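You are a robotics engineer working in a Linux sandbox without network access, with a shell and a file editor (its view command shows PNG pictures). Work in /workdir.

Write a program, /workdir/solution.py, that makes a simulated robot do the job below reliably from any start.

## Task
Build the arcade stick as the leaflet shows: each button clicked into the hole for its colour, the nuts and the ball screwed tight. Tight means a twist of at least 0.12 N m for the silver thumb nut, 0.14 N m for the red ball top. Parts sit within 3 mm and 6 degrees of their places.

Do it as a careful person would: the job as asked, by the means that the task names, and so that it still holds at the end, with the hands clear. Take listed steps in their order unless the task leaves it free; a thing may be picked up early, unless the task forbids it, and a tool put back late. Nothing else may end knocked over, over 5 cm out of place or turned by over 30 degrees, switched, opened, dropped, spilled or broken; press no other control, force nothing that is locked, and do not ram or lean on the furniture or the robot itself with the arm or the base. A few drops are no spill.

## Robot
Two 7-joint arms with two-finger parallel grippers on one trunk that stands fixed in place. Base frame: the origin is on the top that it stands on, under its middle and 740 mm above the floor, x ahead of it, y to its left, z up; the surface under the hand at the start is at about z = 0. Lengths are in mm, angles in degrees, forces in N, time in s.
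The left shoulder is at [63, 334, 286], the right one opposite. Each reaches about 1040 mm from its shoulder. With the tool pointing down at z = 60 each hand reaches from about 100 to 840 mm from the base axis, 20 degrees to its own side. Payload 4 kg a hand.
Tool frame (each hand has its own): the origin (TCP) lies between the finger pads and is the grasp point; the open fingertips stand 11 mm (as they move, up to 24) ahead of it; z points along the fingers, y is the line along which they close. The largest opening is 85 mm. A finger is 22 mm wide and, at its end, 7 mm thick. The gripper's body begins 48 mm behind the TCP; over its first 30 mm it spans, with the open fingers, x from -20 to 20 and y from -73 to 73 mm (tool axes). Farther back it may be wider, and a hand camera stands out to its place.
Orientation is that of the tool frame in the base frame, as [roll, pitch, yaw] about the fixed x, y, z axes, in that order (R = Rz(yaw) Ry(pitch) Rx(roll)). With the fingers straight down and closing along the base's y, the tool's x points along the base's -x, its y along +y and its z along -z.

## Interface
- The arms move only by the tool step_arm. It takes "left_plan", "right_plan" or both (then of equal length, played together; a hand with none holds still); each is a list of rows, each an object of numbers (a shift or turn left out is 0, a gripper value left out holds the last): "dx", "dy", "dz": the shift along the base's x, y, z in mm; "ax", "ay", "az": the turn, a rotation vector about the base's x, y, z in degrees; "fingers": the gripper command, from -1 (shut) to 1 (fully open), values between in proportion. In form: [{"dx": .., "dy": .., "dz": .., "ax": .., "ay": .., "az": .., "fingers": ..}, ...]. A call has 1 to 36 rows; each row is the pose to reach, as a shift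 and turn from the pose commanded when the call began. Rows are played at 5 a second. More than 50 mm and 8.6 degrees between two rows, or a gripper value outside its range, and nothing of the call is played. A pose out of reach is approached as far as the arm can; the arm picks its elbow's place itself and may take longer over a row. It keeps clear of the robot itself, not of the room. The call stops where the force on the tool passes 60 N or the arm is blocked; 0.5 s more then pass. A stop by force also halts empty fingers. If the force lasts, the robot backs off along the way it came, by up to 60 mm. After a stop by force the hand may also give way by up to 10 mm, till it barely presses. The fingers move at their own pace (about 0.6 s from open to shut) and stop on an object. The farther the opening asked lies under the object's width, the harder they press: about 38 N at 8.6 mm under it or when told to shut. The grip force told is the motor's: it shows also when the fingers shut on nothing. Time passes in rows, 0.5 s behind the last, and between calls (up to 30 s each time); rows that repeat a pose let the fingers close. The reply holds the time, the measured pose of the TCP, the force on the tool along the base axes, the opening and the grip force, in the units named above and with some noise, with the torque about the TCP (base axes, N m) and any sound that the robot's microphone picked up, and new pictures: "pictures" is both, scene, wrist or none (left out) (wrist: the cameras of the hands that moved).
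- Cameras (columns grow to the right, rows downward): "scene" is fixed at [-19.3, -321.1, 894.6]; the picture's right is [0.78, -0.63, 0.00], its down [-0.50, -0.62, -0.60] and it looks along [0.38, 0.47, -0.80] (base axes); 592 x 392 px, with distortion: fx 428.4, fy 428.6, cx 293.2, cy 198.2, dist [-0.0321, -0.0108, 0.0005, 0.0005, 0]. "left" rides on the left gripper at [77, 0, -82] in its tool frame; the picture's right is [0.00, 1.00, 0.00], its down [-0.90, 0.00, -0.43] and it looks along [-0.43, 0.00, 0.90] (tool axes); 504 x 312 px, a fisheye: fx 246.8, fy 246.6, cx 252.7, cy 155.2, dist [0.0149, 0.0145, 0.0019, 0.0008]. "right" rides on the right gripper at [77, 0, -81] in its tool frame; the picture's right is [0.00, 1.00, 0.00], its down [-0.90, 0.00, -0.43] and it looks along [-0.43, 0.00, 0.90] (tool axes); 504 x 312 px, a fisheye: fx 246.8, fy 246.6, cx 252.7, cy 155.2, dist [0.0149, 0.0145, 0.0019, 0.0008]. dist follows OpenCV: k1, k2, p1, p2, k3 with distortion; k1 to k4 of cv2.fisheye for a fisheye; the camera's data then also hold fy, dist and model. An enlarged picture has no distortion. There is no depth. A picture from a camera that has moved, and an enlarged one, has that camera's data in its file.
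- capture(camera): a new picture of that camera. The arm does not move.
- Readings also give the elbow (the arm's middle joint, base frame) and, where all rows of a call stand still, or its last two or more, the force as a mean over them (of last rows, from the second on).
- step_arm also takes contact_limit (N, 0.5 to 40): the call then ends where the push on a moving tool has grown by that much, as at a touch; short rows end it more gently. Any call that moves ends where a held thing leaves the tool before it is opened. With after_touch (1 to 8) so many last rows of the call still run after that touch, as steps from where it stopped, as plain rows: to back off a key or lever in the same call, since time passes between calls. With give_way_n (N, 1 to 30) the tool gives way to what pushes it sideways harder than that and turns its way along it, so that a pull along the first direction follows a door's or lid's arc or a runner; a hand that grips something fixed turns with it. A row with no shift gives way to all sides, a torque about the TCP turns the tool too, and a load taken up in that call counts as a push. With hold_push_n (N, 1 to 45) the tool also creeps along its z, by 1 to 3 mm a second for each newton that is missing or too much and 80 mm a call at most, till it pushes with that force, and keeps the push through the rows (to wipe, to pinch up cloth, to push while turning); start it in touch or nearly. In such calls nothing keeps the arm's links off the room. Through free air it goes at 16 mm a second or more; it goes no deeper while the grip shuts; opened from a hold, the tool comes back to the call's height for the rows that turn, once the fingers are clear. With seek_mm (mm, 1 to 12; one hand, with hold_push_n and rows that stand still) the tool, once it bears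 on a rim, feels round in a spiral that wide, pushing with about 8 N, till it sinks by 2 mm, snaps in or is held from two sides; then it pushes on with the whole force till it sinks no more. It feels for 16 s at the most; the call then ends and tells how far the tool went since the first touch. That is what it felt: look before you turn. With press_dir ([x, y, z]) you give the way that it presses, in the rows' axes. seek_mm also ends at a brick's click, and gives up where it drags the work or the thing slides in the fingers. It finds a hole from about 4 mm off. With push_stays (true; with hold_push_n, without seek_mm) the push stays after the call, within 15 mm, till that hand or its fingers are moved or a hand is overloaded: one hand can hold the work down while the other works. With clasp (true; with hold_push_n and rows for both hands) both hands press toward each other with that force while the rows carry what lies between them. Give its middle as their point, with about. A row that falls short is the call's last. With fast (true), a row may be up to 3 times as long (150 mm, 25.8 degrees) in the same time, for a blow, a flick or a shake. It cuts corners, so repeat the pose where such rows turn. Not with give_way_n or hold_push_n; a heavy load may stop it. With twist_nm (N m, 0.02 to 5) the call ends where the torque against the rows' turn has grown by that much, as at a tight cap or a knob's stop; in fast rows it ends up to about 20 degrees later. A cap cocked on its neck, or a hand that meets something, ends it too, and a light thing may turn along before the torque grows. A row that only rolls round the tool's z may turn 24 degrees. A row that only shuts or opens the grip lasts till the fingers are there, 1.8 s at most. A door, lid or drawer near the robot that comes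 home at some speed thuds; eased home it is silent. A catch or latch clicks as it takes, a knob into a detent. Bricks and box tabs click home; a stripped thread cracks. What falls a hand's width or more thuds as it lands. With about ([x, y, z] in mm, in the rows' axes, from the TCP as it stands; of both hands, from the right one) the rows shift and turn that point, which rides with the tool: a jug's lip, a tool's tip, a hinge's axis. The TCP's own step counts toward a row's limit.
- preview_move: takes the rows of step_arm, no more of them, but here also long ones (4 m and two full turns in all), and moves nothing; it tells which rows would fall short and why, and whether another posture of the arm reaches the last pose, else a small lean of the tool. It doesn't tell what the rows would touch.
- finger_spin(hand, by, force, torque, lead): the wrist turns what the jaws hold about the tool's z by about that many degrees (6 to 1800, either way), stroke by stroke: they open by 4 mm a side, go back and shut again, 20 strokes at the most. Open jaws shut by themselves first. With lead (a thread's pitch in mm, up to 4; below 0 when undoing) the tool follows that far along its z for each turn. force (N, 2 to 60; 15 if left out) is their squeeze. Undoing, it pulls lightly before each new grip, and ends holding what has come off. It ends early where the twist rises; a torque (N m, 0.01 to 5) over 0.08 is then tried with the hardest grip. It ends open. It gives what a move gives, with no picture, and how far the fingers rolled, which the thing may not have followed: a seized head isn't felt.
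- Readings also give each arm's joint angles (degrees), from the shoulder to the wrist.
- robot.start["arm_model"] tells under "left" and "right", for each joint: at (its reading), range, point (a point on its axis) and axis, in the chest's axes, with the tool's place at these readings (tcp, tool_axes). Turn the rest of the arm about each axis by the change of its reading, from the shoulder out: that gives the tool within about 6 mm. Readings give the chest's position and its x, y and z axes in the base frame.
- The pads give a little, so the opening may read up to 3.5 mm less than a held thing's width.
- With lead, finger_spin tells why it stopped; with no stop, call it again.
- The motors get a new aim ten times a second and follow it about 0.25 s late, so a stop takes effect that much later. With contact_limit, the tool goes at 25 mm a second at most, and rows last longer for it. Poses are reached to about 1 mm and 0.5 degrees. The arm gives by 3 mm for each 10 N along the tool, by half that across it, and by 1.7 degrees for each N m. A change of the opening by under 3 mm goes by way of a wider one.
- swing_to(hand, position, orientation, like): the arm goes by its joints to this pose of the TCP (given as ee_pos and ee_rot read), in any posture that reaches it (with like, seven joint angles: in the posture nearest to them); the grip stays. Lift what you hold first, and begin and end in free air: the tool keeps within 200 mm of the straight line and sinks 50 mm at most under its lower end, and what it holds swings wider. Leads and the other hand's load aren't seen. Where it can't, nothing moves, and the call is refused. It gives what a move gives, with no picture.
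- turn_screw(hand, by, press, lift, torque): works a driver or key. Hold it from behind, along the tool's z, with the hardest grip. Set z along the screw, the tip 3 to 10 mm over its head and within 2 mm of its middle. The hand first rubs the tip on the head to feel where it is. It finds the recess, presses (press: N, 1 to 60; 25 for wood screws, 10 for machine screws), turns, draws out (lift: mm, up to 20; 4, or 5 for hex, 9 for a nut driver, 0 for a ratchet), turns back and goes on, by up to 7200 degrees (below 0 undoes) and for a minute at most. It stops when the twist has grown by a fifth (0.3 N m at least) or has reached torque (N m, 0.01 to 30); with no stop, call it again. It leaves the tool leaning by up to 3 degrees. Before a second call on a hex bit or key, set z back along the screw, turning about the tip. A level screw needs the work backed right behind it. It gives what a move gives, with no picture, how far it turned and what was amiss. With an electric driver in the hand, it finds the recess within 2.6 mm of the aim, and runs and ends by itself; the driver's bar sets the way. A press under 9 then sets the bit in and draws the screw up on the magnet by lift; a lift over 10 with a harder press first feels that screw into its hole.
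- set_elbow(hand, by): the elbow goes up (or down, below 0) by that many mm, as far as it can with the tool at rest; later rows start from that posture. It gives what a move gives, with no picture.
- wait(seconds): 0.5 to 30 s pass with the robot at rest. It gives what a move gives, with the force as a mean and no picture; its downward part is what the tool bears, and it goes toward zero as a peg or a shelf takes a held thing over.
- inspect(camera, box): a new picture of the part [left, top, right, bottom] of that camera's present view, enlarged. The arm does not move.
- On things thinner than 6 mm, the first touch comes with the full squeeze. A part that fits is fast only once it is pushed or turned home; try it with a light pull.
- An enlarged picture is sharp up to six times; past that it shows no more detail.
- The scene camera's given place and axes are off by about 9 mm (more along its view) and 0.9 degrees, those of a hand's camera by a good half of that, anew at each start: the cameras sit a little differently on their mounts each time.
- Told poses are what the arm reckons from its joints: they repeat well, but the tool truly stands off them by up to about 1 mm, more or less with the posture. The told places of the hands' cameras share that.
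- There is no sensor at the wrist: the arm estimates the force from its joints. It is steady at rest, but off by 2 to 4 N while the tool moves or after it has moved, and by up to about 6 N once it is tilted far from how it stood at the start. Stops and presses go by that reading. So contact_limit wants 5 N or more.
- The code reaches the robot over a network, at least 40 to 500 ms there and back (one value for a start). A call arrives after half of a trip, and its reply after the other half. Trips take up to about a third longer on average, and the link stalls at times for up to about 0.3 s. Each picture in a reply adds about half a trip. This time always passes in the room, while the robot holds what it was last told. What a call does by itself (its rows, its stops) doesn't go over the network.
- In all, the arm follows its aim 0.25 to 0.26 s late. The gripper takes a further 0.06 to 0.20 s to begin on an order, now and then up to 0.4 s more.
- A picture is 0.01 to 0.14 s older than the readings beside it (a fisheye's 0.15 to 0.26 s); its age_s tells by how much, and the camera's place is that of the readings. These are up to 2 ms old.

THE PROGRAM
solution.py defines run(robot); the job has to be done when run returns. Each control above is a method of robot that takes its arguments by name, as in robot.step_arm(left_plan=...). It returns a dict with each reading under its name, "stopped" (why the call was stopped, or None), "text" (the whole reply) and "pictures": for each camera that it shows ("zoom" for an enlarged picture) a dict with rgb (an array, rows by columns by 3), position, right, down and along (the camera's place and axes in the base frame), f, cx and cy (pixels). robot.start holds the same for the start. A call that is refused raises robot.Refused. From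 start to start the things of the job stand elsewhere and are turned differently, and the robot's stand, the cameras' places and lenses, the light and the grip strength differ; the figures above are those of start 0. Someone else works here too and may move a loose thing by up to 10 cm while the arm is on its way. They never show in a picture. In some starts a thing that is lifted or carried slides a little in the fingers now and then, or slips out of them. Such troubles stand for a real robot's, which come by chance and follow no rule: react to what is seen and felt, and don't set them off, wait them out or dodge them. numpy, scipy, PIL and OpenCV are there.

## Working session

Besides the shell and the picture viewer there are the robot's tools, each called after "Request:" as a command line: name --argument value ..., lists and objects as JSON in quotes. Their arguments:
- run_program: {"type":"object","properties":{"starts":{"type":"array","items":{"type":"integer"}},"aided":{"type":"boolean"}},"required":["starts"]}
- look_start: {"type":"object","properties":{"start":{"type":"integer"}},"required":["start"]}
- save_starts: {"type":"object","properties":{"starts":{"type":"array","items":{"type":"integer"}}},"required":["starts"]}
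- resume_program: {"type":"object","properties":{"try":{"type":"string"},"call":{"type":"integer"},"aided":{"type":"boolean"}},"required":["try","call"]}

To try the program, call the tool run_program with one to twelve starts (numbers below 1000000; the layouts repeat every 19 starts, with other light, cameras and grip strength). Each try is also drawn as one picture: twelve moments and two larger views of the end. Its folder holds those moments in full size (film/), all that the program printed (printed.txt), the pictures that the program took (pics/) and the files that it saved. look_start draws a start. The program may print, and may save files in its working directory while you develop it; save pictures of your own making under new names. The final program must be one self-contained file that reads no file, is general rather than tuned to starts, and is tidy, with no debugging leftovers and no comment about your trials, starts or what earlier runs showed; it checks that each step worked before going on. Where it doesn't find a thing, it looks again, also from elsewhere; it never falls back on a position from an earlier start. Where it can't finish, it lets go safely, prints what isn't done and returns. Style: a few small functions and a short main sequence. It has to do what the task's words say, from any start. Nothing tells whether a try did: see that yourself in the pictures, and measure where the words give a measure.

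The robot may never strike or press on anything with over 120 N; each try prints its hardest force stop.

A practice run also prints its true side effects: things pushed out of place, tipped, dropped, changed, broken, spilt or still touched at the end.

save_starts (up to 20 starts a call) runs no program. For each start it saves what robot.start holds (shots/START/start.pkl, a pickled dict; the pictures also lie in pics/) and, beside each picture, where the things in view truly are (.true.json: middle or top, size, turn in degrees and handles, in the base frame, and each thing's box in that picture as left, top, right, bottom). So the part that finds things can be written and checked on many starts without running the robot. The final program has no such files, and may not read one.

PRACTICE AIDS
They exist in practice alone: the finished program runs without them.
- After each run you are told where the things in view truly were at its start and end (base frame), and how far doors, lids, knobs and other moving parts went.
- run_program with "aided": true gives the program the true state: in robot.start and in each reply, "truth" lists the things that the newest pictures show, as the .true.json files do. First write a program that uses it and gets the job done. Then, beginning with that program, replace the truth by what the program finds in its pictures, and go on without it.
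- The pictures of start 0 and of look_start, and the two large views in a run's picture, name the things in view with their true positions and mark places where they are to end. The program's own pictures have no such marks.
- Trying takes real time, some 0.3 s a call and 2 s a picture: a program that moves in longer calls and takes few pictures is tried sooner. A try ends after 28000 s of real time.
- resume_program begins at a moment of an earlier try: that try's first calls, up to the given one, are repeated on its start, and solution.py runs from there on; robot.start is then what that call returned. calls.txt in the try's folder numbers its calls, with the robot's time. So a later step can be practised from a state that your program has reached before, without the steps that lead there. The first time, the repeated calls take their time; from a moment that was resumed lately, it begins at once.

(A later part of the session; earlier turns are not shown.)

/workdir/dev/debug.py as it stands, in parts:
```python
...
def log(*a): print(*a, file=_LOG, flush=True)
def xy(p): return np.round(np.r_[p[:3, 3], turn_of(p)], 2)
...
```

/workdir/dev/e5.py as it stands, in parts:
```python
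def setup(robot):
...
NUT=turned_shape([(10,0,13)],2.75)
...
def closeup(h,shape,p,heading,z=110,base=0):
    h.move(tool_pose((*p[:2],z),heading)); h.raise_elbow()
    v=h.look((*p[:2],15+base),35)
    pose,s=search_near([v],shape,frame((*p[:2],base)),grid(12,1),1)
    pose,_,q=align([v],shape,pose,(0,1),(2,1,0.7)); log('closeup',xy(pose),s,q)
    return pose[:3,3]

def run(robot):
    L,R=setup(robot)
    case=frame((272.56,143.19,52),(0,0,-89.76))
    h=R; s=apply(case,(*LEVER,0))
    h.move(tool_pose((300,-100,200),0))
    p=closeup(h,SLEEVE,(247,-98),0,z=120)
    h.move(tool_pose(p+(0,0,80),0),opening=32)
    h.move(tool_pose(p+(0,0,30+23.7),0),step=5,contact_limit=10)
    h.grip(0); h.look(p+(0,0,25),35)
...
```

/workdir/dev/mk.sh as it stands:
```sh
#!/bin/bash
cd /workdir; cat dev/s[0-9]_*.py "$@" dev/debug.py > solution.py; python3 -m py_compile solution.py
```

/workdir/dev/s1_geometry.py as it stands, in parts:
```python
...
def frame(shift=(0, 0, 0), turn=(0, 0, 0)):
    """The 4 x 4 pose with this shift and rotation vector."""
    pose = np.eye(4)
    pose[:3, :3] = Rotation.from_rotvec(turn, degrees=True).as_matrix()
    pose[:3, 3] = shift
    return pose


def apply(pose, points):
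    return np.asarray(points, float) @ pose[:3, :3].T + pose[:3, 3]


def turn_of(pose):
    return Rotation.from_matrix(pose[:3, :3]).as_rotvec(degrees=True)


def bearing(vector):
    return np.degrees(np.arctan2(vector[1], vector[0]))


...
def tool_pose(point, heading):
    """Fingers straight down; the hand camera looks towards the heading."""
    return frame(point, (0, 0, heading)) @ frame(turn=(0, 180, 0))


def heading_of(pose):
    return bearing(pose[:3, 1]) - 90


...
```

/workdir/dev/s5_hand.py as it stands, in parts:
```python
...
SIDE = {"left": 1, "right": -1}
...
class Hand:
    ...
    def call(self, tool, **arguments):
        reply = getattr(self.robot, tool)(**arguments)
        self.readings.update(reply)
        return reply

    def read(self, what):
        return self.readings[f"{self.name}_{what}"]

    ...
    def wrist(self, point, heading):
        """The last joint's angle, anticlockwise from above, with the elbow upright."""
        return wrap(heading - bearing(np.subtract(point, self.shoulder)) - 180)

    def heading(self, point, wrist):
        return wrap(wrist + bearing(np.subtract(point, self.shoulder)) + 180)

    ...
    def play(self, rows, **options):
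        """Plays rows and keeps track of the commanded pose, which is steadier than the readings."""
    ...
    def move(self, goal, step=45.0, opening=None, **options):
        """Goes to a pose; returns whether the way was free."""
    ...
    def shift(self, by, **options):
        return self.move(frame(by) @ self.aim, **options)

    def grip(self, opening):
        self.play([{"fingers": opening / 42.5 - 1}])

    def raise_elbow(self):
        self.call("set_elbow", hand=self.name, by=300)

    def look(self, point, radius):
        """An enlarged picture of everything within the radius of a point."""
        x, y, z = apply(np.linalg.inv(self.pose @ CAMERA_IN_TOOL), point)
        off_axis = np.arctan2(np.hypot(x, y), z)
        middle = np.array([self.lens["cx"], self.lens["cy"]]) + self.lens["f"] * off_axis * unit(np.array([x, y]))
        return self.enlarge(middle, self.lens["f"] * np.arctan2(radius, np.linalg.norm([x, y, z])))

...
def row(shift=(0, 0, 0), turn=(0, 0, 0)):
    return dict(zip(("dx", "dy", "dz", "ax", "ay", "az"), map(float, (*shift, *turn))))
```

```bash
cd /workdir; for k in 19 20 21 22 23 24 25 26 27 28 29 30; do echo "== $k"; grep -v "^#\|^{" runs/014_start$k/log.txt | tr -s ' ' | cut -c1-130 | grep -v "^\[0\|^again\|^panel\|^real" | sed -n '1p;4,8p;10,11p' ; done
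```

```text
== 19
calib left [326.58 383.52 18. 0. 0. 0.05] [-0.48 4.9 5.82 0.03 0.08 -0.11] 0.9130998702983139
[271.83 143.63 52. 0. 0. -89.94] 0.6931818181818182
held [ 0.53 -1.16 -0.26 -0.01 0.08 0.07] 0.5444444444444444
held [ 0.81 -1.29 0.45 -0.05 0.04 0.13] 0.6592592592592592 [ 0.7 -1.72 21.84 -0.13 0.1 0.12]
held [ 0.43 -0.8 0.07 0.01 0.08 0.02] 0.6531365313653137 [ 0.12 -0.33 20.76 -0.1 0.1 0.14]
down [ 0.7 0.65 0.02 -0.03 -0.04 0.21]
calib right [271.88 143.84 52. 0. 0. -89.79] [ 0.08 3.18 -5.21 -0.07 -0.35 -0.38] 0.7840909090909091
== 20
calib left [390.15 342.27 18. 0. 0. 1.24] [ 1.32 -3.46 1.96 0.23 0.39 -0.23] 0.8539107950872656
[321.81 93.55 52. -0. -0. -90.08] 0.6420454545454546
held [-0.47 0.36 0.02 -0.07 -0.18 -0. ] 0.6512455516014235
held [-0.36 -0.7 0.4 -0.23 -0.11 -0.05] 0.7473309608540926 [-0.05 -0.28 22.04 0.05 -0.07 -0.23]
held [-0.3 -0.56 -0.12 0.01 0.05 -0.02] 0.7473309608540926 [-0.09 -0.41 19.74 0.06 -0.07 -0.21]
down [ 0.44 0.11 0.62 -0.03 0.06 0.01]
calib right [321.35 94.14 52. 0. 0. -89.92] [ 0.6 -1.64 4.49 -0.15 0.2 -0.47] 0.6001263423878711
== 21
calib left [300.85 366.06 18. 0. 0. 8.17] [-0.94 7.55 2.94 0.47 1.86 -3.05] 0.4509677419354839
[237.41 161.05 52. 0. 0. 5.65] 0.48295454545454547
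held [ 1.93 0.9 1.44 -0.37 -0.64 3.05] 0.5305343511450382
held [ 1.32 0.95 1.57 -0.5 -0.37 3.05] 0.5037878787878788 [ 1.93 0.94 23.17 -0.56 -0.45 3.17]
held [ 0.36 -0.39 -0.19 0.07 -0.35 -0.05] 0.6067415730337079 [ 0.43 -0.29 20.24 0.19 -0.09 -0.43]
down [ 0.08 -0.9 16.2 -0.08 -0.21 -0.28]
calib right [236.23 159.05 52. 0. 0. 2.36] [ -4.32 -19.59 2.06 -1.63 0.27 0.17] 0.2625160462130937
== 22
calib left [370.43 386.85 18. 0. 0. 0.3 ] [ 2.51 -0.19 1.67 0.35 -0.31 0.3 ] 0.9157014157014157
[319.85 145.64 52. 0. 0. -86.42] 0.7045454545454546
held [ 0.11 0.12 0.18 -0.03 0.03 -0.22] 0.5415162454873647
held [-0.39 0.01 -0.21 -0.23 -0.09 -0.23] 0.6534296028880866 [-0.12 0.05 21.48 -0.31 -0.03 -0.41]
held [-0.55 -0.61 -0.08 -0.14 0.05 -0.01] 0.6642599277978339 [-1.16 -0.29 19.37 -0.08 0.1 -0.05]
down [ 1.14 0.51 0.28 0.05 -0.07 -0.06]
calib right [319.47 145.77 52. 0. 0. -86.25] [ 3.74 3.14 1.85 -0.02 -0.15 -0.11] 0.7796610169491526
== 23
calib left [342.04 382.8 18. 0. 0. 4.35] [ 3.49 0.38 -5.11 0.15 0.32 0.15] 0.721616420782553
[323.12 143.44 52. -0. -0. -90.01] 0.5568181818181818
held [ 0.43 -0.83 0.22 0.31 -0.09 0.04] 0.5124555160142349
held [-0.14 -0.31 0.56 0.12 -0.05 0.13] 0.597864768683274 [-0.35 -0.46 22.35 0.04 0.01 -0.21]
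held [ 0.03 0.26 0.12 0.01 0.07 -0. ] 0.6099290780141844 [ 0.38 0.34 19.79 0.03 0.01 -0.18]
down [ 0.03 -0.49 0.55 0.13 -0.02 -0.17]
calib right [323.16 143.01 52. 0. 0. -89.98] [ 2.18 -1.48 7.4 -0.31 -0.13 -0.17] 0.8111181301326595
== 24
calib left [364.06 486.98 18. 0. 0. 0.35] [-4.38 -4.48 8.24 -0.22 0.11 0.19] 0.8878807517822424
[319.22 244.71 52. 0. 0. -88.9 ] 0.6818181818181818
held [ 1.02 -0.83 -0.64 0.12 -0.1 -0. ] 0.6690647482014388
held [ 1.38 -0.11 0.63 0.06 -0.1 0.16] 0.7553956834532374 [ 1.64 -0.48 22.33 0.04 0.04 -0.09]
held [ 1.08 -0.12 0.2 0.09 -0.07 -0.03] 0.7678571428571429 [ 1.2 0.26 20.25 0.07 0.03 -0.11]
down [ 0. -0.15 -0.04 -0.02 0.08 0.01]
calib right [319.13 245.56 52. 0. 0. -88.82] [-1.33 -1.88 3.62 -0.23 -0.13 -0.36] 0.8238636363636364
== 25
calib left [297.67 339.02 18. 0. 0. -1.68] [-0.08 -0.36 5.31 0.33 0.09 0.12] 0.9139922978177151
[271.46 93.51 52. -0. -0. -90.19] 0.6477272727272727
held [-0.47 -0.66 -0.06 0.1 -0.12 -0.44] 0.635036496350365
held [ 0.44 -0.21 0.52 -0.06 -0.26 -0.34] 0.7591240875912408 [ 0.07 -0.16 22.32 -0.08 -0.12 -0.23]
held [ 0.52 -0.46 -0.06 -0.08 -0.1 -0.02] 0.7591240875912408 [ 0.28 -0.02 19.68 -0.1 -0.14 -0.22]
down [-0.06 0.07 0.44 0.07 -0.1 0.08]
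calib right [270.35 93.44 52. 0. 0. -89.56] [-0.85 1.26 -4.75 -0.39 -0.26 0.24] 0.8301767676767676
== 26
calib left [326.98 333.48 18. 0. 0. -0.09] [-1.29 1.84 0.92 -0.25 0.05 0.56] 0.9082094376212023
[237.94 47.78 52. 0. 0. -1.22] 0.7272727272727273
held [ 0.21 -0.34 -0.46 0.04 -0.04 -0.19] 0.5287769784172662
held [ 0.03 -0.22 -0.14 0.07 -0. -0.22] 0.6330935251798561 [ 0.15 -0.02 21.86 0.09 -0.14 -0.09]
held [-0.24 -0.21 -0.53 -0.05 -0.07 -0.06] 0.6464285714285715 [-0.13 0.23 19.95 0.06 -0.16 -0.11]
down [ 0.39 -0.44 0.02 0.05 -0.02 -0.06]
calib right [238.12 48.21 52. 0. 0. -1.21] [ 6.32 -1.01 4.28 0.37 -0.02 -0.34] 0.7701822916666666
== 27
calib left [377.71 387.45 18. 0. 0. 0.42] [ 3.21 0.45 4.95 -0.65 -0.27 -0.26] 0.9093851132686084
[322.49 158.22 52. 0. 0. -89.44] 0.6931818181818182
held [ 0.92 -0.02 -0.04 0.01 -0.04 -0.02] 0.5608856088560885
held [ 0.12 -0.08 0.25 -0.04 0.14 0.03] 0.6346863468634686 [-0.01 0.1 22.37 0.05 -0.06 -0.1 ]
held [-0.3 0.09 -0.2 0.01 0.01 0.1 ] 0.6383763837638377 [-0.43 0.07 19.75 0.03 -0.08 -0.11]
down [-0.1 -0.43 0.35 -0.01 0.01 -0.12]
calib right [322.7 157.94 52. 0. 0. -89.66] [-6.96 -4.25 -9.52 0.05 -0.16 -0.15] 0.827020202020202
== 28
calib left [323.78 325.76 18. 0. 0. 1.07] [-2.73 3.07 10.64 -0.08 0.23 -0.24] 0.92904953145917
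[271.74 92.95 52. 0. 0. -89.84] 0.7102272727272727
held [-0.46 -0.64 -0.14 -0.02 -0.07 0.31] 0.664179104477612
held [ 0.01 -0.76 -0.09 -0.03 -0.13 0.31] 0.7350746268656716 [ 0.18 -0.58 21.78 -0.25 -0.08 0.22]
held [-0.01 -0.34 -0.45 0.01 -0.09 0.1 ] 0.7378277153558053 [ 0.02 -0.29 20.19 -0.16 -0.13 0.2 ]
down [-0.13 -0.11 0.64 0.08 -0.11 -0.1 ]
calib right [271.44 92.9 52. -0. -0. -90.16] [ 1.22 -1.36 2.76 0.25 -0.39 0.4 ] 0.8327020202020202
== 29
calib left [277.24 483.75 18. 0. 0. -0.03] [-1.11 -0.17 7.08 -0.08 0.21 0.24] 0.9013994910941476
[226.51 226.91 52. -0. -0. -90.39] 0.6761363636363636
held [ 0.39 0.71 -0.2 0.28 -0.03 -0.02] 0.6021897810218978
held [-0.18 1. -0. 0.02 -0.07 0. ] 0.7335766423357665 [ 0.6 2.46 46.34 -0.36 0.09 -0.23]
held [ 0.29 -0.04 -0.04 -0.07 0.01 0.05] 0.7326007326007326 [ 1.73 2.84 43.97 -0.35 0.13 -0.26]
down [ 2.14 4.22 37.02 -0.7 0.42 -0.32]
calib right [232.25 225.36 52. 0. 0. -89.92] [-2.75 -6.23 4.4 0.93 -0.18 0.32] 0.9016181229773462
== 30
calib left [377.15 384.61 18. 0. 0. -0.04] [ 1.23 -2.99 -4.41 -0.28 -0.7 0.37] 0.904639175257732
[322.48 144.46 52. 0. 0. -89.96] 0.6534090909090909
held [-0.41 0.34 -1.62 -0.12 -0.49 0.02] 0.5631399317406144
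held [-1.24 -0.53 -0.76 -0.29 -0.31 0.03] 0.6962457337883959 [-1.12 -0.37 20.75 -0.21 -0.37 -0.05]
held [-0.27 -0.01 0.17 -0.03 0.02 -0.01] 0.6941580756013745 [-0.95 0.07 20.33 -0.17 0.29 -0.01]
down [0.45 0.23 0.29 0.04 0.03 0.11]
calib right [323.25 143.93 52. 0. 0. -89.84] [-2.12 -2.98 8.21 -0.09 0.22 0.25] 0.7795325331648768
```

```bash
cd /workdir; grep "^#3[6-9]\|^#4\|^#5[0-4]" runs/014_start29/log.txt | grep -v shot | cut -c1-420; echo; grep -h "{'" runs/014_start*/log.txt | grep "^#" | sed 's/^#\([0-9]*\) \([a-z<_]*\).*{/\1 \2 {/' | grep -v "force on the tool changed" | cut -c1-200 | sort | uniq -c | sort -rn | head -20; grep -h "^real\|^panel" runs/014_start*/log.txt | tr -s ' ' | paste - - | cut -c1-100
```

```text
#37 move<shift l t 59.4 [277.0, 475.3, 40.1] [179.9, 0.2, -37.0] F [1.4, -0.1, -2.3] w 44.8 36.2 e [239, 418, 656] j7 97  
#38 move<shift l t 61.1 [276.5, 476.0, 140.6] [179.9, 0.1, -37.0] F [1.0, 0.1, -1.1] w 44.8 36.1 e [134, 349, 700] j7 80  
#40 move l t 64.0 [268.3, 226.2, 139.7] [179.9, 0.1, -37.0] F [0.0, 2.0, -1.5] w 44.8 35.6 e [105, 310, 704] j7 12  
#41 move l t 67.1 [269.2, 227.0, 139.5] [-179.8, 0.4, -127.2] F [0.1, 1.1, -1.6] w 44.8 35.9 e [106, 316, 704] j7 100  
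#42 move l t 69.7 [218.6, 226.9, 119.9] [-179.9, 0.0, -127.7] F [2.1, -0.5, -1.1] w 44.8 36.1 e [117, 345, 703] j7 81  
#44 move l t 73.7 [220.5, 226.1, 110.9] [179.6, 0.1, -127.6] F [1.1, 1.0, -0.7] w 44.8 36.0 e [267, 453, 631] j7 28  {'left hand out of reach, approached as far as the arm can': 'row 3 (row 3: joint 4 at its end (1 is at the shoulder); short by 6.0 mm and 0.0 degrees)'}
#46 move l t 74.8 [221.1, 225.4, 108.2] [179.6, 0.1, -127.6] F [1.0, 0.4, -0.5] w 44.8 35.6 e [276, 454, 625] j7 26  {'left hand out of reach, approached as far as the arm can': 'row 1 (row 1: joint 4 at its end (1 is at the shoulder); short by 24.0 mm and 1.0 degrees)'}
#48 move l t 75.8 [221.1, 225.2, 105.9] [179.5, 0.1, -127.6] F [1.3, 1.4, 0.1] w 44.8 35.8 e [284, 454, 620] j7 24  {'left hand out of reach, approached as far as the arm can': 'row 1 (row 1: joint 4 at its end (1 is at the shoulder); short by 22.0 mm and 1.0 degrees)'}
#49 move l t 77.2 [222.5, 224.6, 101.3] [179.1, 0.1, -127.6] F [0.6, 1.5, -0.3] w 44.8 35.3 e [300, 454, 608] j7 22  {'left hand out of reach, approached as far as the arm can': 'row 4 (row 4: joint 4 at its end (1 is at the shoulder); short by 4.0 mm and 0.0 degrees)'}
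#50 grip l t 78.5 [222.6, 224.6, 101.3] [179.1, 0.2, -127.6] F [0.9, 1.5, 1.5] w 60.0 0.0 e [300, 454, 608] j7 22  
#51 move<shift l t 79.9 [222.4, 224.6, 116.1] [179.1, 0.2, -127.6] F [1.0, 0.5, -0.6] w 60.0 0.0 e [288, 466, 613] j7 25  
#52 move<shift l t 81.1 [222.3, 224.5, 236.5] [179.3, 0.0, -127.6] F [-0.5, -0.7, -0.9] w 60.0 0.1 e [230, 529, 616] j7 38  
#53 grip l t 82.3 [222.2, 224.5, 236.3] [179.1, 0.1, -127.6] F [-0.9, -0.7, -0.2] w 84.8 0.0 e [230, 528, 617] j7 38  

      1 99 raise_elbow {'head pan, tilt': [18.4, 64.5]}
      1 98 raise_elbow {'stops so far': 2}
      1 98 raise_elbow {'hardest press of base, trunk or arm so far': '59 N', 'stops so far': 4}
      1 98 raise_elbow {'hardest press of base, trunk or arm so far': '53 N', 'stops so far': 2}
      1 98 raise_elbow {'hardest press of base, trunk or arm so far': '41 N', 'stops so far': 1}
      1 98 move {'head pan, tilt': [18.4, 64.5]}
      1 97 move {'stops so far': 2}
      1 97 move {'hardest press of base, trunk or arm so far': '59 N', 'stops so far': 4}
      1 97 move {'hardest press of base, trunk or arm so far': '53 N', 'stops so far': 2}
      1 97 move {'hardest press of base, trunk or arm so far': '41 N', 'stops so far': 1}
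      1 96 raise_elbow {'head pan, tilt': [18.4, 64.5]}
      1 95 raise_elbow {'stops so far': 2}
      1 95 raise_elbow {'hardest press of base, trunk or arm so far': '59 N', 'stops so far': 4}
      1 95 raise_elbow {'hardest press of base, trunk or arm so far': '53 N', 'stops so far': 2}
      1 95 raise_elbow {'hardest press of base, trunk or arm so far': '41 N', 'stops so far': 1}
      1 95 move {'head pan, tilt': [18.4, 64.5]}
      1 94 move {'stops so far': 2}
      1 94 move {'hardest press of base, trunk or arm so far': '59 N', 'stops so far': 4}
      1 94 move {'hardest press of base, trunk or arm so far': '53 N', 'stops so far': 2}
      1 94 move {'hardest press of base, trunk or arm so far': '41 N', 'stops so far': 1}
panel [327.08 377. 18. 0. 0. 0. ] 0.8656187653541565	real 203.89072799682617
panel [395. 345.72 18. 0. 0. 0. ] 0.8544811606407166	real 215.184565782547
panel [309.2 356.25 18. 0. 0. 6. ] 0.841159999370575	real 210.15215754508972
panel [370.72 389.55 18. 0. 0. 0. ] 0.8701901435852051	real 209.18673086166382
panel [347.36 383.3 18. 0. 0. 3. ] 0.8570808172225952	real 202.66668486595154
panel [362.25 489.47 18. 0. 0. 0. ] 0.7663751244544983	real 227.0118088722229
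panel [298.56 340.42 18. 0. 0. 0. ] 0.8133018016815186	real 247.28835248947144
panel [327.18 327.89 18. 0. 0. 0. ] 0.8706828355789185	real 213.97784614562988
panel [378.63 380.05 18. 0. 0. 0. ] 0.8555066585540771	real 208.31637454032898
panel [321.52 320.1 18. 0. 0. 0. ] 0.7969910502433777	real 198.3869664669037
panel [278.53 483.17 18. 0. 0. 0. ] 0.7409510612487793	real 222.70170736312866
panel [371.83 384.5 18. 0. 0. 0. ] 0.8998825550079346	real 218.08370184898376
```

```bash
cd /workdir; for k in 19 20 21 22 23 24 25 26 27 28 29 30; do f=runs/014_start$k/log.txt; n=$(grep -n "stops so far" $f | head -1 | cut -d: -f1); if [ -n "$n" ]; then echo "== $k"; grep -v "shot\|raise_elbow" $f | grep -B1 "stopped in\|blocked\|stopped:" | grep -v "changed by as much" | cut -c1-330 | head -12; fi; done; grep -l "head pan" runs/014*/log.txt
```

```text
== 20
#11 move<calibrate l t 21.5 [335.0, 310.8, 217.9] [-179.9, 0.0, 46.1] F [2.7, 0.7, 1.4] w 85.3 0.1 e [78, 342, 706] j7 -52  
#14 move<calibrate l t 25.5 [403.6, 300.2, 189.0] [-179.4, -1.1, 10.9] F [1.9, 1.4, 2.9] w 85.3 0.0 e [163, 374, 692] j7 -28 stopped in row 7 (left hand): the arm was blocked (upper arm on something outside); the commanded pose is now  {'the left upper arm leant on something, up to 56 N': '', 'hardest press of base, trunk or arm
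#17 move<calibrate l t 28.4 [387.3, 299.5, 197.0] [-179.4, -0.9, -14.2] F [0.6, 1.3, 0.1] w 85.3 0.1 e [143, 377, 696] j7 -3 stopped in row 5 (left hand): the arm was blocked (upper arm on something outside); the commanded pose is now  {'the left upper arm leant on something, up to 54 N': '', 'hardest press of base, trunk or arm
#20 move<calibrate l t 30.8 [390.3, 299.0, 199.1] [-178.8, -1.4, -19.4] F [-0.8, -0.1, 0.2] w 85.3 0.2 e [142, 377, 696] j7 1 stopped in row 2 (left hand): the arm was blocked (upper arm on something outside); the commanded pose is now  {'the left upper arm leant on something, up to 59 N': '', 'hardest press of base, trunk or ar
--
#48 move l t 68.9 [313.5, 93.4, 83.8] [179.8, 0.3, -127.2] F [0.7, 0.3, -1.1] w 44.3 37.7 e [235, 242, 658] j7 66  {'hardest press of base, trunk or arm so far': '59 N', 'stops so far': 3}
== 23
#11 move<calibrate l t 20.2 [287.4, 345.5, 217.1] [-180.0, -0.1, 54.1] F [-0.3, -0.6, 2.2] w 85.2 0.0 e [31, 306, 705] j7 -44  
#14 move<calibrate l t 23.7 [398.3, 352.9, 167.8] [-178.7, -1.3, -5.1] F [-0.4, -0.2, 0.9] w 85.2 0.1 e [167, 435, 679] j7 -16 stopped in row 8 (left hand): the arm was blocked (upper arm on something outside); the commanded pose is now  {'the left upper arm leant on something, up to 55 N': '', 'hardest press of base, trunk or a
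#17 move<calibrate l t 27.6 [297.1, 346.2, 217.0] [-179.9, -0.1, -71.1] F [1.3, 0.0, 1.0] w 85.2 0.0 e [41, 309, 706] j7 81  {'hardest press of base, trunk or arm so far': '53 N', 'stops so far': 1}
#20 move<calibrate l t 31.5 [370.6, 352.1, 191.7] [-179.8, 1.6, -113.4] F [0.8, 0.6, 0.1] w 85.2 0.1 e [128, 425, 690] j7 95 stopped in row 7 (left hand): the arm was blocked (upper arm on something outside); the commanded pose is now  {'the left upper arm leant on something, up to 56 N': '', 'hardest press of base, trunk or arm
--
#48 move l t 64.8 [315.3, 143.3, 84.0] [180.0, -0.3, -127.1] F [0.0, -0.8, -0.5] w 44.9 25.3 e [245, 292, 662] j7 66  {'hardest press of base, trunk or arm so far': '53 N', 'stops so far': 2}
== 26
#11 move<calibrate l t 21.3 [267.2, 293.2, 218.1] [180.0, -0.3, 39.7] F [-1.5, -1.9, -0.2] w 85.2 0.1 e [5, 310, 703] j7 -42  
#14 move<calibrate l t 25.2 [375.7, 280.3, 164.3] [-179.2, -0.5, -14.8] F [-0.6, -0.4, 0.4] w 85.2 0.0 e [166, 374, 691] j7 -10 stopped in row 7 (left hand): the arm was blocked (upper arm on something outside); the commanded pose is now  {'the left upper arm leant on something, up to 46 N': '', 'hardest press of base, trunk or 
--
#48 move l t 62.6 [237.8, 39.8, 83.9] [180.0, -0.4, -38.2] F [-1.0, -1.3, -1.5] w 44.8 34.5 e [163, 181, 665] j7 -22  {'hardest press of base, trunk or arm so far': '41 N', 'stops so far': 1}
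== 28
#11 move<calibrate l t 21.0 [261.2, 284.7, 218.2] [180.0, -0.1, 37.2] F [0.9, 1.2, -0.3] w 85.2 0.1 e [-3, 279, 699] j7 -35  
#14 move<calibrate l t 23.6 [324.2, 285.4, 185.6] [-179.9, -0.4, 6.3] F [0.0, -0.4, -1.9] w 85.2 0.1 e [104, 378, 702] j7 -28 stopped in row 6 (left hand): the arm was blocked (upper arm on something outside); the commanded pose is now  {'the left upper arm leant on something, up to 29 N': '', 'stops so far': 1, 'stopped in row 
#17 move<calibrate l t 27.5 [271.6, 285.0, 218.1] [-179.9, 0.0, -87.2] F [1.4, 0.7, -2.0] w 85.2 0.1 e [9, 285, 701] j7 89  {'the left upper arm leant on something, up to 10 N': '', 'stops so far': 1}
#20 move<calibrate l t 30.0 [327.0, 285.5, 194.7] [180.0, 0.3, -116.8] F [-0.1, 1.0, -0.4] w 85.2 0.2 e [100, 378, 702] j7 96 stopped in row 6 (left hand): the arm was blocked (upper arm on something outside); the commanded pose is now  {'the left upper arm leant on something, up to 32 N': '', 'stops so far': 2, 'stopped in row 
--
#48 move l t 61.7 [263.2, 92.7, 84.0] [179.9, -0.1, -127.0] F [-0.8, 0.2, -0.8] w 44.8 21.2 e [218, 242, 666] j7 57  {'stops so far': 2}
runs/014_start21/log.txt
```

```bash
cd /workdir; python3 - <<'EOF'
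s=open('dev/e5.py').read()
s=s[:s.index('def run(robot)')]
s+='''
def swing(self, goal):
    joints = list(self.read("joint angles"))
    azimuth = bearing(goal[:3,3] - self.shoulder)
    joints[::2] = -SIDE[self.name]*azimuth, 0, 0, -SIDE[self.name]*self.wrist(goal[:3,3], heading_of(goal))
    try: r=self.call("swing_to", hand=self.name, position=goal[:3,3].tolist(), orientation=Rotation.from_matrix(goal[:3,:3]).as_euler('xyz',degrees=True).tolist(), like=[float(j) for j in joints])
    except self.robot.Refused as e: log('refused',e); return False
    log('   like',np.array(joints),'got',self.read('joint angles'),'err',xy(np.linalg.inv(goal)@self.pose)); self.aim=self.pose
    return True
def prev(h,goal):
    d=goal[:3,3]-h.aim[:3,3]
    r=h.robot.preview_move(**{h.name+'_plan':[row(d,turn_of(goal@np.linalg.inv(h.aim)))]})
    return ' | '.join(l for l in r['text'].split('\\n') if not l.startswith(('left_','right_','chest','time')))
def run(robot):
    L,R=setup(robot)
    case=frame((272.56,143.19,52),(0,0,-89.76))
    swing(R,tool_pose((300,-380,540),-90))
    for h,p,hds in ((L,(-47,85),(0,-45,-90,-135,180)),(L,(72,-231),(-90,-45,-135,0)),(L,(82,25),(180,135,-135)),(L,(0,0),(180,)),(L,(47,119),(-90,180))):
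        for hd in hds:
            if abs(h.wrist((*p,0),hd))>175: continue
            if swing(h,tool_pose((p[0]+60,p[1]+(60 if p[1]<-100 else 0),260),hd)):
                log('PREV',p,hd,prev(h,tool_pose((*p,52),hd)))
    swing(L,tool_pose((350,200,220),0+30))
    h=L
    swing(h,tool_pose((445,256,150),30))
    p=closeup(h,NUT,(445,256),30)
    h.move(tool_pose(p+(0,0,60),30),opening=32)
    h.move(tool_pose(p+(0,0,2+23.7),30),step=5,contact_limit=10)
    h.grip(0); h.shift((0,0,125),step=25)
    s=apply(case,(-111,71,0)); hd=h.heading(s,-60)
    swing(h,tool_pose(s+(0,0,100),hd))
    h.move(tool_pose(s+(0,0,25.7+15),hd),step=15); h.raise_elbow()
    h.move(tool_pose(s+(0,0,25.7-2),hd),step=1.5,contact_limit=6); h.look(s+(0,0,10),35)
    f=lambda w: {'fingers':w/42.5-1}
    for k in range(14):
        h.play([f(28)]*2+[{**row(turn=(0,0,a)),**f(28)} for a in np.arange(1,9)*22.5]); log('   T',h.read('torque'))
        base=h.read('torque')[2]
        h.play([f(16)])
        r=h.play([row(turn=(0,0,-a)) for a in np.arange(1,9)*22.5],twist_nm=0.08); log('   T',h.read('torque'))
        if r['stopped']:
            h.grip(0); log('   T',h.read('torque'))
            r=h.play([row(turn=(0,0,-a)) for a in np.arange(1,31)*1.0],twist_nm=0.22); log('   T',h.read('torque'))
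            if r['stopped']: break
        h.play([{**row((0,0,-0.4)),**f(28)}])
    h.look(s+(0,0,10),35)
    h.grip(28); log('   T',h.read('torque')); h.grip(0); log('   T',h.read('torque'))
    for k in range(8):
        h.play([row(turn=(0,0,-1.5))]*3); log('   T',h.read('torque'))
        if abs(h.read('torque')[2])>0.3: break
    h.grip(28); h.shift((0,0,80),step=20); h.grip(85)
'''
open('dev/e6.py','w').write(s)
EOF
dev/mk.sh dev/e6.py
```

```text
(no output)
```

Request:
resume_program --try "011_start0" --call 92

```text
start 0: the program ran to its end; ended at 292 s after 60 calls; force stops 0; side effects: pressed on wallx+ with the arm or base; picture: runs/015_start0/film.png
truly, at the start (base frame, mm): arcade stick case middle [272.0, 144.0, 47.0], turned -90.0 degrees; button panel middle [327.0, 384.0, 16.0], turned 0.0 degrees; lever sleeve middle [247.0, -98.0, 21.0], turned 10.0 degrees; dust disc middle [464.0, -70.0, 15.0], turned -90.0 degrees; silver thumb nut middle [489.0, 394.0, 7.0], turned -120.0 degrees; silver thumb nut middle [445.0, 256.0, 7.0], turned -66.0 degrees; silver thumb nut middle [420.0, 138.0, 7.0], turned 25.0 degrees; silver thumb nut middle [439.0, 65.0, 7.0], turned 164.0 degrees; red arcade button middle [344.0, -23.0, 17.0], turned -16.0 degrees; red arcade button middle [106.0, -22.0, 17.0], turned -165.0 degrees; yellow arcade button middle [159.0, -95.0, 17.0], turned -28.0 degrees; yellow arcade button middle [521.0, -184.0, 17.0], turned 141.0 degrees; green arcade button middle [412.0, 2.0, 17.0], turned -86.0 degrees; green arcade button middle [366.0, -99.0, 17.0], turned -173.0 degrees; blue arcade button middle [281.0, -35.0, 17.0], turned -69.0 degrees; blue arcade button middle [112.0, 79.0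, 17.0], turned -4.0 degrees
truly, at the end (base frame, mm): arcade stick case middle [275.0, 142.0, 47.0], turned -92.0 degrees; button panel middle [275.0, 142.0, 50.0], turned -91.0 degrees; lever sleeve middle [247.0, -98.0, 21.0], turned 10.0 degrees; dust disc middle [464.0, -70.0, 15.0], turned -90.0 degrees; silver thumb nut middle [489.0, 394.0, 7.0], turned -120.0 degrees; silver thumb nut middle [349.0, 251.0, 63.0], turned 165.0 degrees; silver thumb nut middle [420.0, 138.0, 7.0], turned 25.0 degrees; silver thumb nut middle [439.0, 65.0, 7.0], turned 164.0 degrees; red arcade button middle [344.0, -23.0, 17.0], turned -16.0 degrees; red arcade button middle [106.0, -22.0, 17.0], turned -165.0 degrees; yellow arcade button middle [159.0, -95.0, 17.0], turned -28.0 degrees; yellow arcade button middle [521.0, -184.0, 17.0], turned 141.0 degrees; green arcade button middle [412.0, 2.0, 17.0], turned -86.0 degrees; green arcade button middle [366.0, -99.0, 17.0], turned -173.0 degrees; blue arcade button middle [281.0, -35.0, 17.0], turned -69.0 degrees; blue arcade button middle [112.0, 79.0, 17.0], turned -4.0 degrees
```

```bash
cd /workdir; cat runs/015_start0/log.txt | tr -s ' ' | sed "s/'right joints allow[^]]*]//; s/{'hardest press.*//; s/{'stops so far.*//" | cut -c1-330 | grep -v "^\['stopped\|shot" | head -130
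```

```text
read ok
#1 swing r t 141.9 [299.0, -379.9, 540.0] [-180.0, -0.1, 90.0] F [-1.4, -1.3, -0.4] w 85.3 0.1 e [24, -330, 705] j7 102 
 like [-11.77 17.3 0. 74.3 0. 88.3 101.77] got [-8.5, -4.9, 3.1, 67.6, 0.2, 117.3, 101.7] err [ 0.1 -1. 0. 0. 0.1 0. ]
#2 swing l t 148.2 [13.7, 84.7, 260.0] [179.9, 0.1, 179.9] F [-0.7, 1.8, 0.0] w 84.8 0.2 e [68, 363, 705] j7 80 
 like [100.86 -5. 0. 67.6 0. 117.5 79.14] got [95.0, -4.5, -5.1, 120.0, -0.3, 64.5, 80.2] err [-0.7 -0.3 0. -0.1 -0.1 0.1]
PREV (-47, 85) 0 left hand would fall short: row 1 (row 1: the arm would meet the robot's body; short by 149.0 mm and 0.0 degrees; no clear posture reaches the last pose from here; it does with the tool turned by [-11.0, -11.0, 0.0] degrees about the base axes)
#4 swing l t 151.2 [13.3, 85.6, 259.9] [-179.9, 0.0, 134.8] F [0.2, 1.6, -0.6] w 84.8 0.0 e [69, 364, 705] j7 125 
 like [100.86 -4.5 0. 120. 0. 64.5 124.14] got [96.4, -4.7, -3.8, 120.3, -0.4, 64.3, 125.2] err [0.21 0.64 0.1 0.1 0. 0.2 ]
PREV (-47, 85) -45 every row is in reach
#6 swing l t 154.3 [12.2, 84.7, 260.3] [179.8, 0.0, 89.8] F [-1.6, 1.9, 1.0] w 84.8 0.1 e [70, 362, 705] j7 170 
 like [100.86 -4.7 0. 120.3 0. 64.3 169.14] got [98.0, -4.5, -2.8, 120.0, -0.1, 64.5, 169.5] err [-0.3 -0.8 -0.3 -0.2 -0. 0.2]
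PREV (-47, 85) -90 every row is in reach
#8 swing l t 170.9 [13.4, 85.3, 259.9] [179.8, -0.1, 45.0] F [0.0, 1.3, 1.0] w 84.8 0.2 e [67, 364, 705] j7 -145 
 like [ 100.86 -4.5 0. 120. 0. 64.5 -145.86] got [92.9, -4.6, -7.2, 120.1, -0.4, 64.4, -144.9] err [ 0.49 0.07 0.1 -0.2 0.1 0. ]
PREV (-47, 85) -135 left hand would fall short: row 1 (row 1: the arm would meet the robot's body; short by 9.0 mm and 0.0 degrees; no clear posture reaches the last pose from here; it does with the tool turned by [-11.0, -11.0, 0.0] degrees about the base axes)
#10 swing l t 174.0 [13.0, 85.0, 259.6] [-180.0, 0.0, 0.2] F [-2.5, 0.0, 0.0] w 84.8 0.0 e [68, 363, 705] j7 -100 
 like [ 100.86 -4.6 0. 120.1 0. 64.4 -100.86] got [93.8, -4.4, -6.2, 120.1, -0.5, 64.4, -100.0] err [ 0. 0. 0.4 0. 0. -0.2]
PREV (-47, 85) 180 left hand would fall short: row 1 (row 1: the arm would meet the robot's body; short by 149.0 mm and 0.0 degrees; no clear posture reaches the last pose from here; it does with the tool turned by [-11.0, -11.0, 0.0] degrees about the base axes)
#12 swing l t 186.6 [132.2, -171.1, 260.0] [179.9, 0.2, 135.0] F [-0.6, 3.1, -1.1] w 84.8 0.0 e [136, 133, 650] j7 135 
 like [ 81.82 -4.4 0. 120.1 0. 64.4 143.18] got [70.4, 30.4, -19.2, 76.2, 10.2, 75.0, 135.2] err [-0.21 0.07 0. -0.1 -0.2 -0. ]
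PREV (72, -231) -45 left hand would fall short: row 1 (row 1: the arm would meet the robot's body; short by 18.0 mm and 0.0 degrees; no clear posture reaches the last pose from here; it does with the tool turned by [-11.0, 11.0, 0.0] degrees about the base axes)
#14 swing l t 200.6 [132.4, -170.6, 259.8] [-179.9, 0.1, 44.8] F [0.5, 1.1, 0.2] w 84.8 0.1 e [92, 129, 654] j7 -126 
 like [ 81.82 30.4 0. 76.2 0. 75. -126.82] got [82.6, 28.8, 1.7, 76.9, -0.9, 74.3, -125.7] err [ 0.57 0. 0.2 0.1 -0.1 0.2 ]
PREV (72, -231) -135 left hand would fall short: row 1 (row 1: the arm would meet the other arm; short by 13.0 mm and 0.0 degrees; no clear posture reaches the last pose from here; it does with the tool turned by [-11.0, -11.0, 0.0] degrees about the base axes)
#16 swing l t 212.7 [132.1, -171.0, 259.6] [-179.9, 0.1, -179.9] F [0.6, 2.3, 0.0] w 84.8 0.1 e [94, 130, 654] j7 98 
 like [81.82 28.8 0. 76.9 0. 74.3 98.18] got [81.9, 28.8, 0.3, 76.9, -0.1, 74.1, 98.4] err [-0.1 0. 0.4 0.1 -0.1 -0.1]
PREV (72, -231) 0 left hand would fall short: row 1 (row 1: the arm would meet the robot's body; short by 87.0 mm and 0.0 degrees; no clear posture reaches the last pose from here)
#18 swing l t 222.3 [142.2, 24.4, 260.3] [179.9, 0.1, 0.0] F [-0.3, 0.6, -0.4] w 84.8 0.1 e [86, 304, 705] j7 -77 
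 like [ 74.95 28.8 0. 76.9 0. 74.1 -74.95] got [54.3, 5.3, -22.0, 110.6, 2.1, 64.4, -77.1] err [ 0.2 0.6 -0.3 -0.1 -0.1 -0. ]
PREV (82, 25) 180 every row is in reach
#20 swing l t 225.6 [142.3, 25.3, 260.1] [-180.0, 0.2, -45.1] F [0.6, 1.6, 0.1] w 84.8 0.1 e [76, 300, 705] j7 -30 
 like [ 74.95 5.3 0. 110.6 0. 64.4 -29.95] got [70.6, 4.6, -4.3, 111.0, 0.3, 64.6, -29.9] err [ 0. -0.42 -0.1 0. -0.2 0.1 ]
PREV (82, 25) 135 left hand would fall short: row 1 (row 1: the arm would meet the robot's body; short by 9.0 mm and 0.0 degrees; no clear posture reaches the last pose from here; it does with the tool turned by [-11.0, 11.0, 0.0] degrees about the base axes)
#22 swing l t 230.9 [141.9, 25.0, 259.7] [179.9, -0.1, 45.0] F [-0.2, 0.9, 0.4] w 84.8 0.1 e [74, 300, 705] j7 -120 
 like [ 74.95 4.6 0. 111. 0. 64.6 -119.95] got [73.7, 4.4, -1.3, 111.2, 0.3, 64.3, -120.2] err [-0.07 -0.07 0.3 -0.1 0.1 0. ]
PREV (82, 25) -135 every row is in reach
#24 swing l t 233.2 [59.6, 0.1, 260.1] [179.8, -0.1, 0.0] F [0.2, 2.4, 0.3] w 84.8 0.1 e [68, 285, 704] j7 -90 
 like [ 90. 4.4 0. 111.2 0. 64.3 -90. ] got [86.3, 6.3, -4.0, 109.1, 0.6, 64.5, -90.5] err [-0.4 -0.1 -0.1 -0.2 0.1 0. ]
PREV (0, 0) 180 left hand would fall short: row 1 (row 1: the arm would meet the robot's body; short by 122.0 mm and 0.0 degrees; no clear posture reaches the last pose from here)
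#26 swing l t 234.7 [107.5, 119.7, 260.3] [179.6, 0.0, 0.1] F [-0.1, 0.0, -0.1] w 84.8 0.0 e [45, 401, 700] j7 -76 
 like [ 77.44 6.3 0. 109.1 0. 64.5 -77.44] got [74.1, -9.9, -2.2, 124.4, -0.5, 65.1, -76.2] err [ 0.5 -0.7 -0.3 -0.4 0. -0.1]
PREV (47, 119) 180 left hand would fall short: row 1 (row 1: joint 4, 7 at its end (1 is at the shoulder); short by 12.0 mm and 0.0 degrees; no clear posture reaches the last pose from here; it does with the tool turned by [15.0, 0.0, 0.0] degrees about the base axes)
#28 swing l t 245.8 [350.2, 199.7, 220.1] [-180.0, 0.0, -150.2] F [-0.2, 1.3, -1.3] w 84.8 0.1 e [110, 305, 703] j7 128 
 like [ 24.15 -9.9 0. 124.4 0. 65.1 125.85] got [32.5, 7.4, 9.6, 116.1, -1.5, 56.6, 128.1] err [-0.02 -0.36 -0.1 0. 0. 0.2 ]
#29 swing l t 247.7 [445.9, 256.2, 149.4] [-179.9, 0.1, -149.8] F [-0.8, 0.4, -0.6] w 84.8 0.0 e [223, 317, 673] j7 136 
 like [ 10.88 7.4 0. 116.1 0. 56.6 139.12] got [6.6, 23.0, -5.4, 110.2, 2.9, 46.9, 136.3] err [-0.88 -0.28 0.6 0.1 -0.1 -0.2 ]
#30 move<closeup l t 248.5 [443.4, 256.1, 110.9] [179.8, -0.2, -150.2] F [1.7, 1.6, -0.1] w 84.8 0.0 e [250, 313, 661] j7 136 
closeup [446.2 255.89 0. 0. 0. 0. ] 0.8718557897420772 0.6111111111111112
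#33 move l t 250.7 [445.8, 255.9, 60.2] [179.9, -0.1, -150.2] F [-1.2, 1.0, 0.0] w 32.5 0.1 e [290, 307, 638] j7 134 
#34 move l t 252.7 [445.3, 255.7, 25.8] [179.9, -0.1, -150.2] F [-0.9, 1.1, 0.5] w 32.5 0.0 e [317, 302, 618] j7 134 
#35 grip l t 253.8 [445.3, 255.7, 25.9] [-180.0, -0.1, -150.2] F [-0.3, 1.8, 1.0] w 20.0 38.1 e [316, 302, 618] j7 134 
#36 move<shift l t 255.6 [445.5, 255.7, 151.3] [-180.0, 0.0, -150.2] F [1.6, -0.2, -0.7] w 20.0 38.1 e [223, 319, 674] j7 136 
#37 swing l t 260.4 [343.6, 254.3, 152.4] [-179.9, -0.2, -75.2] F [2.8, 0.1, -0.7] w 20.0 37.6 e [147, 326, 698] j7 57 
 like [ 14.94 22.9 0. 109.9 0. 47.4 60. ] got [5.9, 12.1, -10.1, 126.7, 3.0, 41.2, 57.2] err [ 0.31 -0.44 -0.4 0.1 0.2 0.26]
#38 move l t 261.8 [342.9, 254.4, 92.0] [179.8, 0.2, -74.8] F [0.1, 1.2, 0.2] w 20.0 37.9 e [209, 314, 679] j7 53 
#40 move l t 265.2 [342.8, 254.8, 82.6] [179.8, 0.2, -74.7] F [0.7, 1.0, 2.2] w 19.5 38.1 e [219, 312, 675] j7 53 stopped in row 10 (left hand): the force on the tool changed by as much as was asked; the commanded pose now l {'stopped in row 10 (left hand)': "the force on the tool changed by as much as was asked; the commanded p
#42 l t 268.9 [342.4, 254.6, 82.9] [180.0, 0.1, 105.4] F [-0.7, 2.2, -0.2] w 27.6 0.0 e [185, 129, 634] j7 -65 
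 T [-0.27, -0.09, -0.03]
#43 l t 269.8 [342.7, 254.8, 83.1] [180.0, 0.2, 105.4] F [-2.5, 2.7, -0.1] w 20.0 12.6 e [186, 130, 634] j7 -65 
#44 l t 273.0 [342.1, 253.5, 83.4] [-179.2, 0.3, -65.3] F [-1.1, 0.5, 0.3] w 19.2 12.3 e [265, 431, 639] j7 -2 stopped in row 8 (left hand): the arm was blocked (upper arm on something outside); the commanded pose is now {'the left upper arm leant on something, up to 51 N': '', 'hardest press of base, trunk or arm so far': '33 N
 T [-0.25, 0.07, -0.02]
#45 grip l t 274.0 [342.0, 253.4, 83.4] [-179.1, 0.4, -65.4] F [-0.2, 0.9, -0.2] w 19.2 38.3 e [269, 438, 635] j7 -4 {'the left upper arm leant on something, up to 14 N': '', 'hardest press of base, trunk or arm so far': '33 N', 'stops so far': 1}
 T [-0.22, 0.05, 0.0]
#46 l t 276.4 [344.6, 251.5, 84.0] [-178.2, 0.6, -74.2] F [-1.0, 0.7, -6.9] w 19.2 37.8 e [272, 438, 633] j7 2 stopped in row 10 (left hand): the arm was blocked (upper arm on something outside); the commanded pose is now {'the left upper arm leant on something, up to 68 N': '', 'hardest press of base, trunk or arm so far': '67 
 T [-0.28, 0.02, 0.02]
#48 grip l t 278.0 [345.1, 251.0, 84.1] [-178.1, 0.6, -74.3] F [-0.8, 2.3, 0.7] w 28.3 0.0 e [272, 438, 633] j7 2 {'the left upper arm leant on something, up to 29 N': '', 'hardest press of base, trunk or arm so far': '67 N', 'stops so far': 2}
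 T [-0.34, -0.2, -0.11]
#49 grip l t 279.4 [344.8, 251.0, 84.0] [-178.1, 0.6, -74.4] F [-0.6, 2.0, -0.7] w 19.2 37.9 e [272, 438, 633] j7 2 {'the left upper arm leant on something, up to 19 N': '', 'hardest press of base, trunk or arm so far': '67 N', 'stops so far': 2}
 T [-0.48, 0.13, -0.13]
#50 l t 280.5 [344.7, 251.0, 84.2] [-178.0, 0.7, -75.7] F [-0.1, 0.9, -9.9] w 19.5 37.5 e [272, 438, 633] j7 3 {'the left upper arm leant on something, up to 46 N': '', 'hardest press of base, trunk or arm so far': '67 N', 'stops so far': 2}
 T [-0.29, -0.04, -0.03]
#51 l t 281.9 [345.5, 250.0, 84.5] [-177.7, 0.8, -78.1] F [0.1, 1.2, -10.6] w 19.5 38.1 e [273, 438, 633] j7 4 stopped in row 3 (left hand): the arm was blocked (upper arm on something outside); the commanded pose is now {'the left upper arm leant on something, up to 93 N': '', 'hardest press of base, trunk or arm so far': '93 N
 T [-0.5, 0.42, 0.06]
#52 l t 283.1 [346.2, 249.7, 84.0] [-177.6, 0.8, -79.3] F [0.5, 2.2, -7.2] w 19.5 38.0 e [274, 438, 632] j7 5 {'the left upper arm leant on something, up to 34 N': '', 'hardest press of base, trunk or arm so far': '93 N', 'stops so far': 3}
 T [-0.48, 0.25, 0.0]
#53 l t 284.1 [346.4, 249.4, 84.0] [-177.5, 1.0, -81.3] F [-1.6, 1.8, 0.5] w 19.5 37.3 e [275, 438, 631] j7 6 stopped in row 3 (left hand): the arm was blocked (upper arm on something outside); the commanded pose is now {'the left upper arm leant on something, up to 56 N': '', 'hardest press of base, trunk or arm so far': '93 N'
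 T [-0.5, 0.16, 0.0]
#54 l t 285.2 [346.8, 249.1, 84.0] [-177.5, 1.2, -82.6] F [-1.6, 2.0, -0.5] w 19.5 37.9 e [276, 438, 631] j7 7 {'the left upper arm leant on something, up to 32 N': '', 'hardest press of base, trunk or arm so far': '93 N', 'stops so far': 4}
 T [-0.47, 0.05, -0.06]
#55 l t 286.4 [346.6, 249.0, 84.1] [-177.4, 1.3, -84.4] F [-1.0, 1.5, -2.2] w 19.5 37.9 e [276, 439, 630] j7 8 {'the left upper arm leant on something, up to 41 N': '', 'hardest press of base, trunk or arm so far': '93 N', 'stops so far': 4}
 T [-0.55, 0.27, -0.08]
#56 l t 287.8 [347.8, 247.7, 84.5] [-177.2, 1.5, -86.4] F [-2.9, 1.3, -5.1] w 19.5 37.6 e [277, 439, 630] j7 10 stopped in row 3 (left hand): the arm was blocked (upper arm on something outside); the commanded pose is now {'the left upper arm leant on something, up to 84 N': '', 'hardest press of base, trunk or arm so far': '93 
 T [-0.37, -0.07, -0.03]
#57 l t 288.9 [348.3, 247.4, 84.1] [-177.2, 1.7, -87.6] F [-3.8, -0.1, -4.2] w 19.5 37.7 e [278, 439, 629] j7 11 {'the left upper arm leant on something, up to 42 N': '', 'hardest press of base, trunk or arm so far': '93 N', 'stops so far': 5}
 T [-0.25, -0.12, 0.0]
#58 grip l t 290.1 [347.5, 247.2, 84.5] [-177.1, 1.7, -87.8] F [-1.2, -0.1, -0.8] w 27.6 0.0 e [278, 438, 629] j7 10 {'the left upper arm leant on something, up to 35 N': '', 'hardest press of base, trunk or arm so far': '93 N', 'stops so far': 5}
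#59 move<shift l t 291.0 [344.0, 241.5, 90.2] [-177.4, 1.4, -88.9] F [-0.3, 0.8, 1.6] w 27.6 0.0 e [275, 438, 631] j7 12 stopped in row 2 (left hand): the arm was blocked (upper arm on something outside); the commanded pose is now {'the left upper arm leant on something, up to 69 N': '', 'hardest press of base, trunk or arm so f
#60 grip l t 292.4 [344.0, 241.3, 90.3] [-177.4, 1.4, -88.9] F [-0.5, 1.3, 1.1] w 84.8 0.1 e [274, 438, 631] j7 12 
real 208.22655034065247
```

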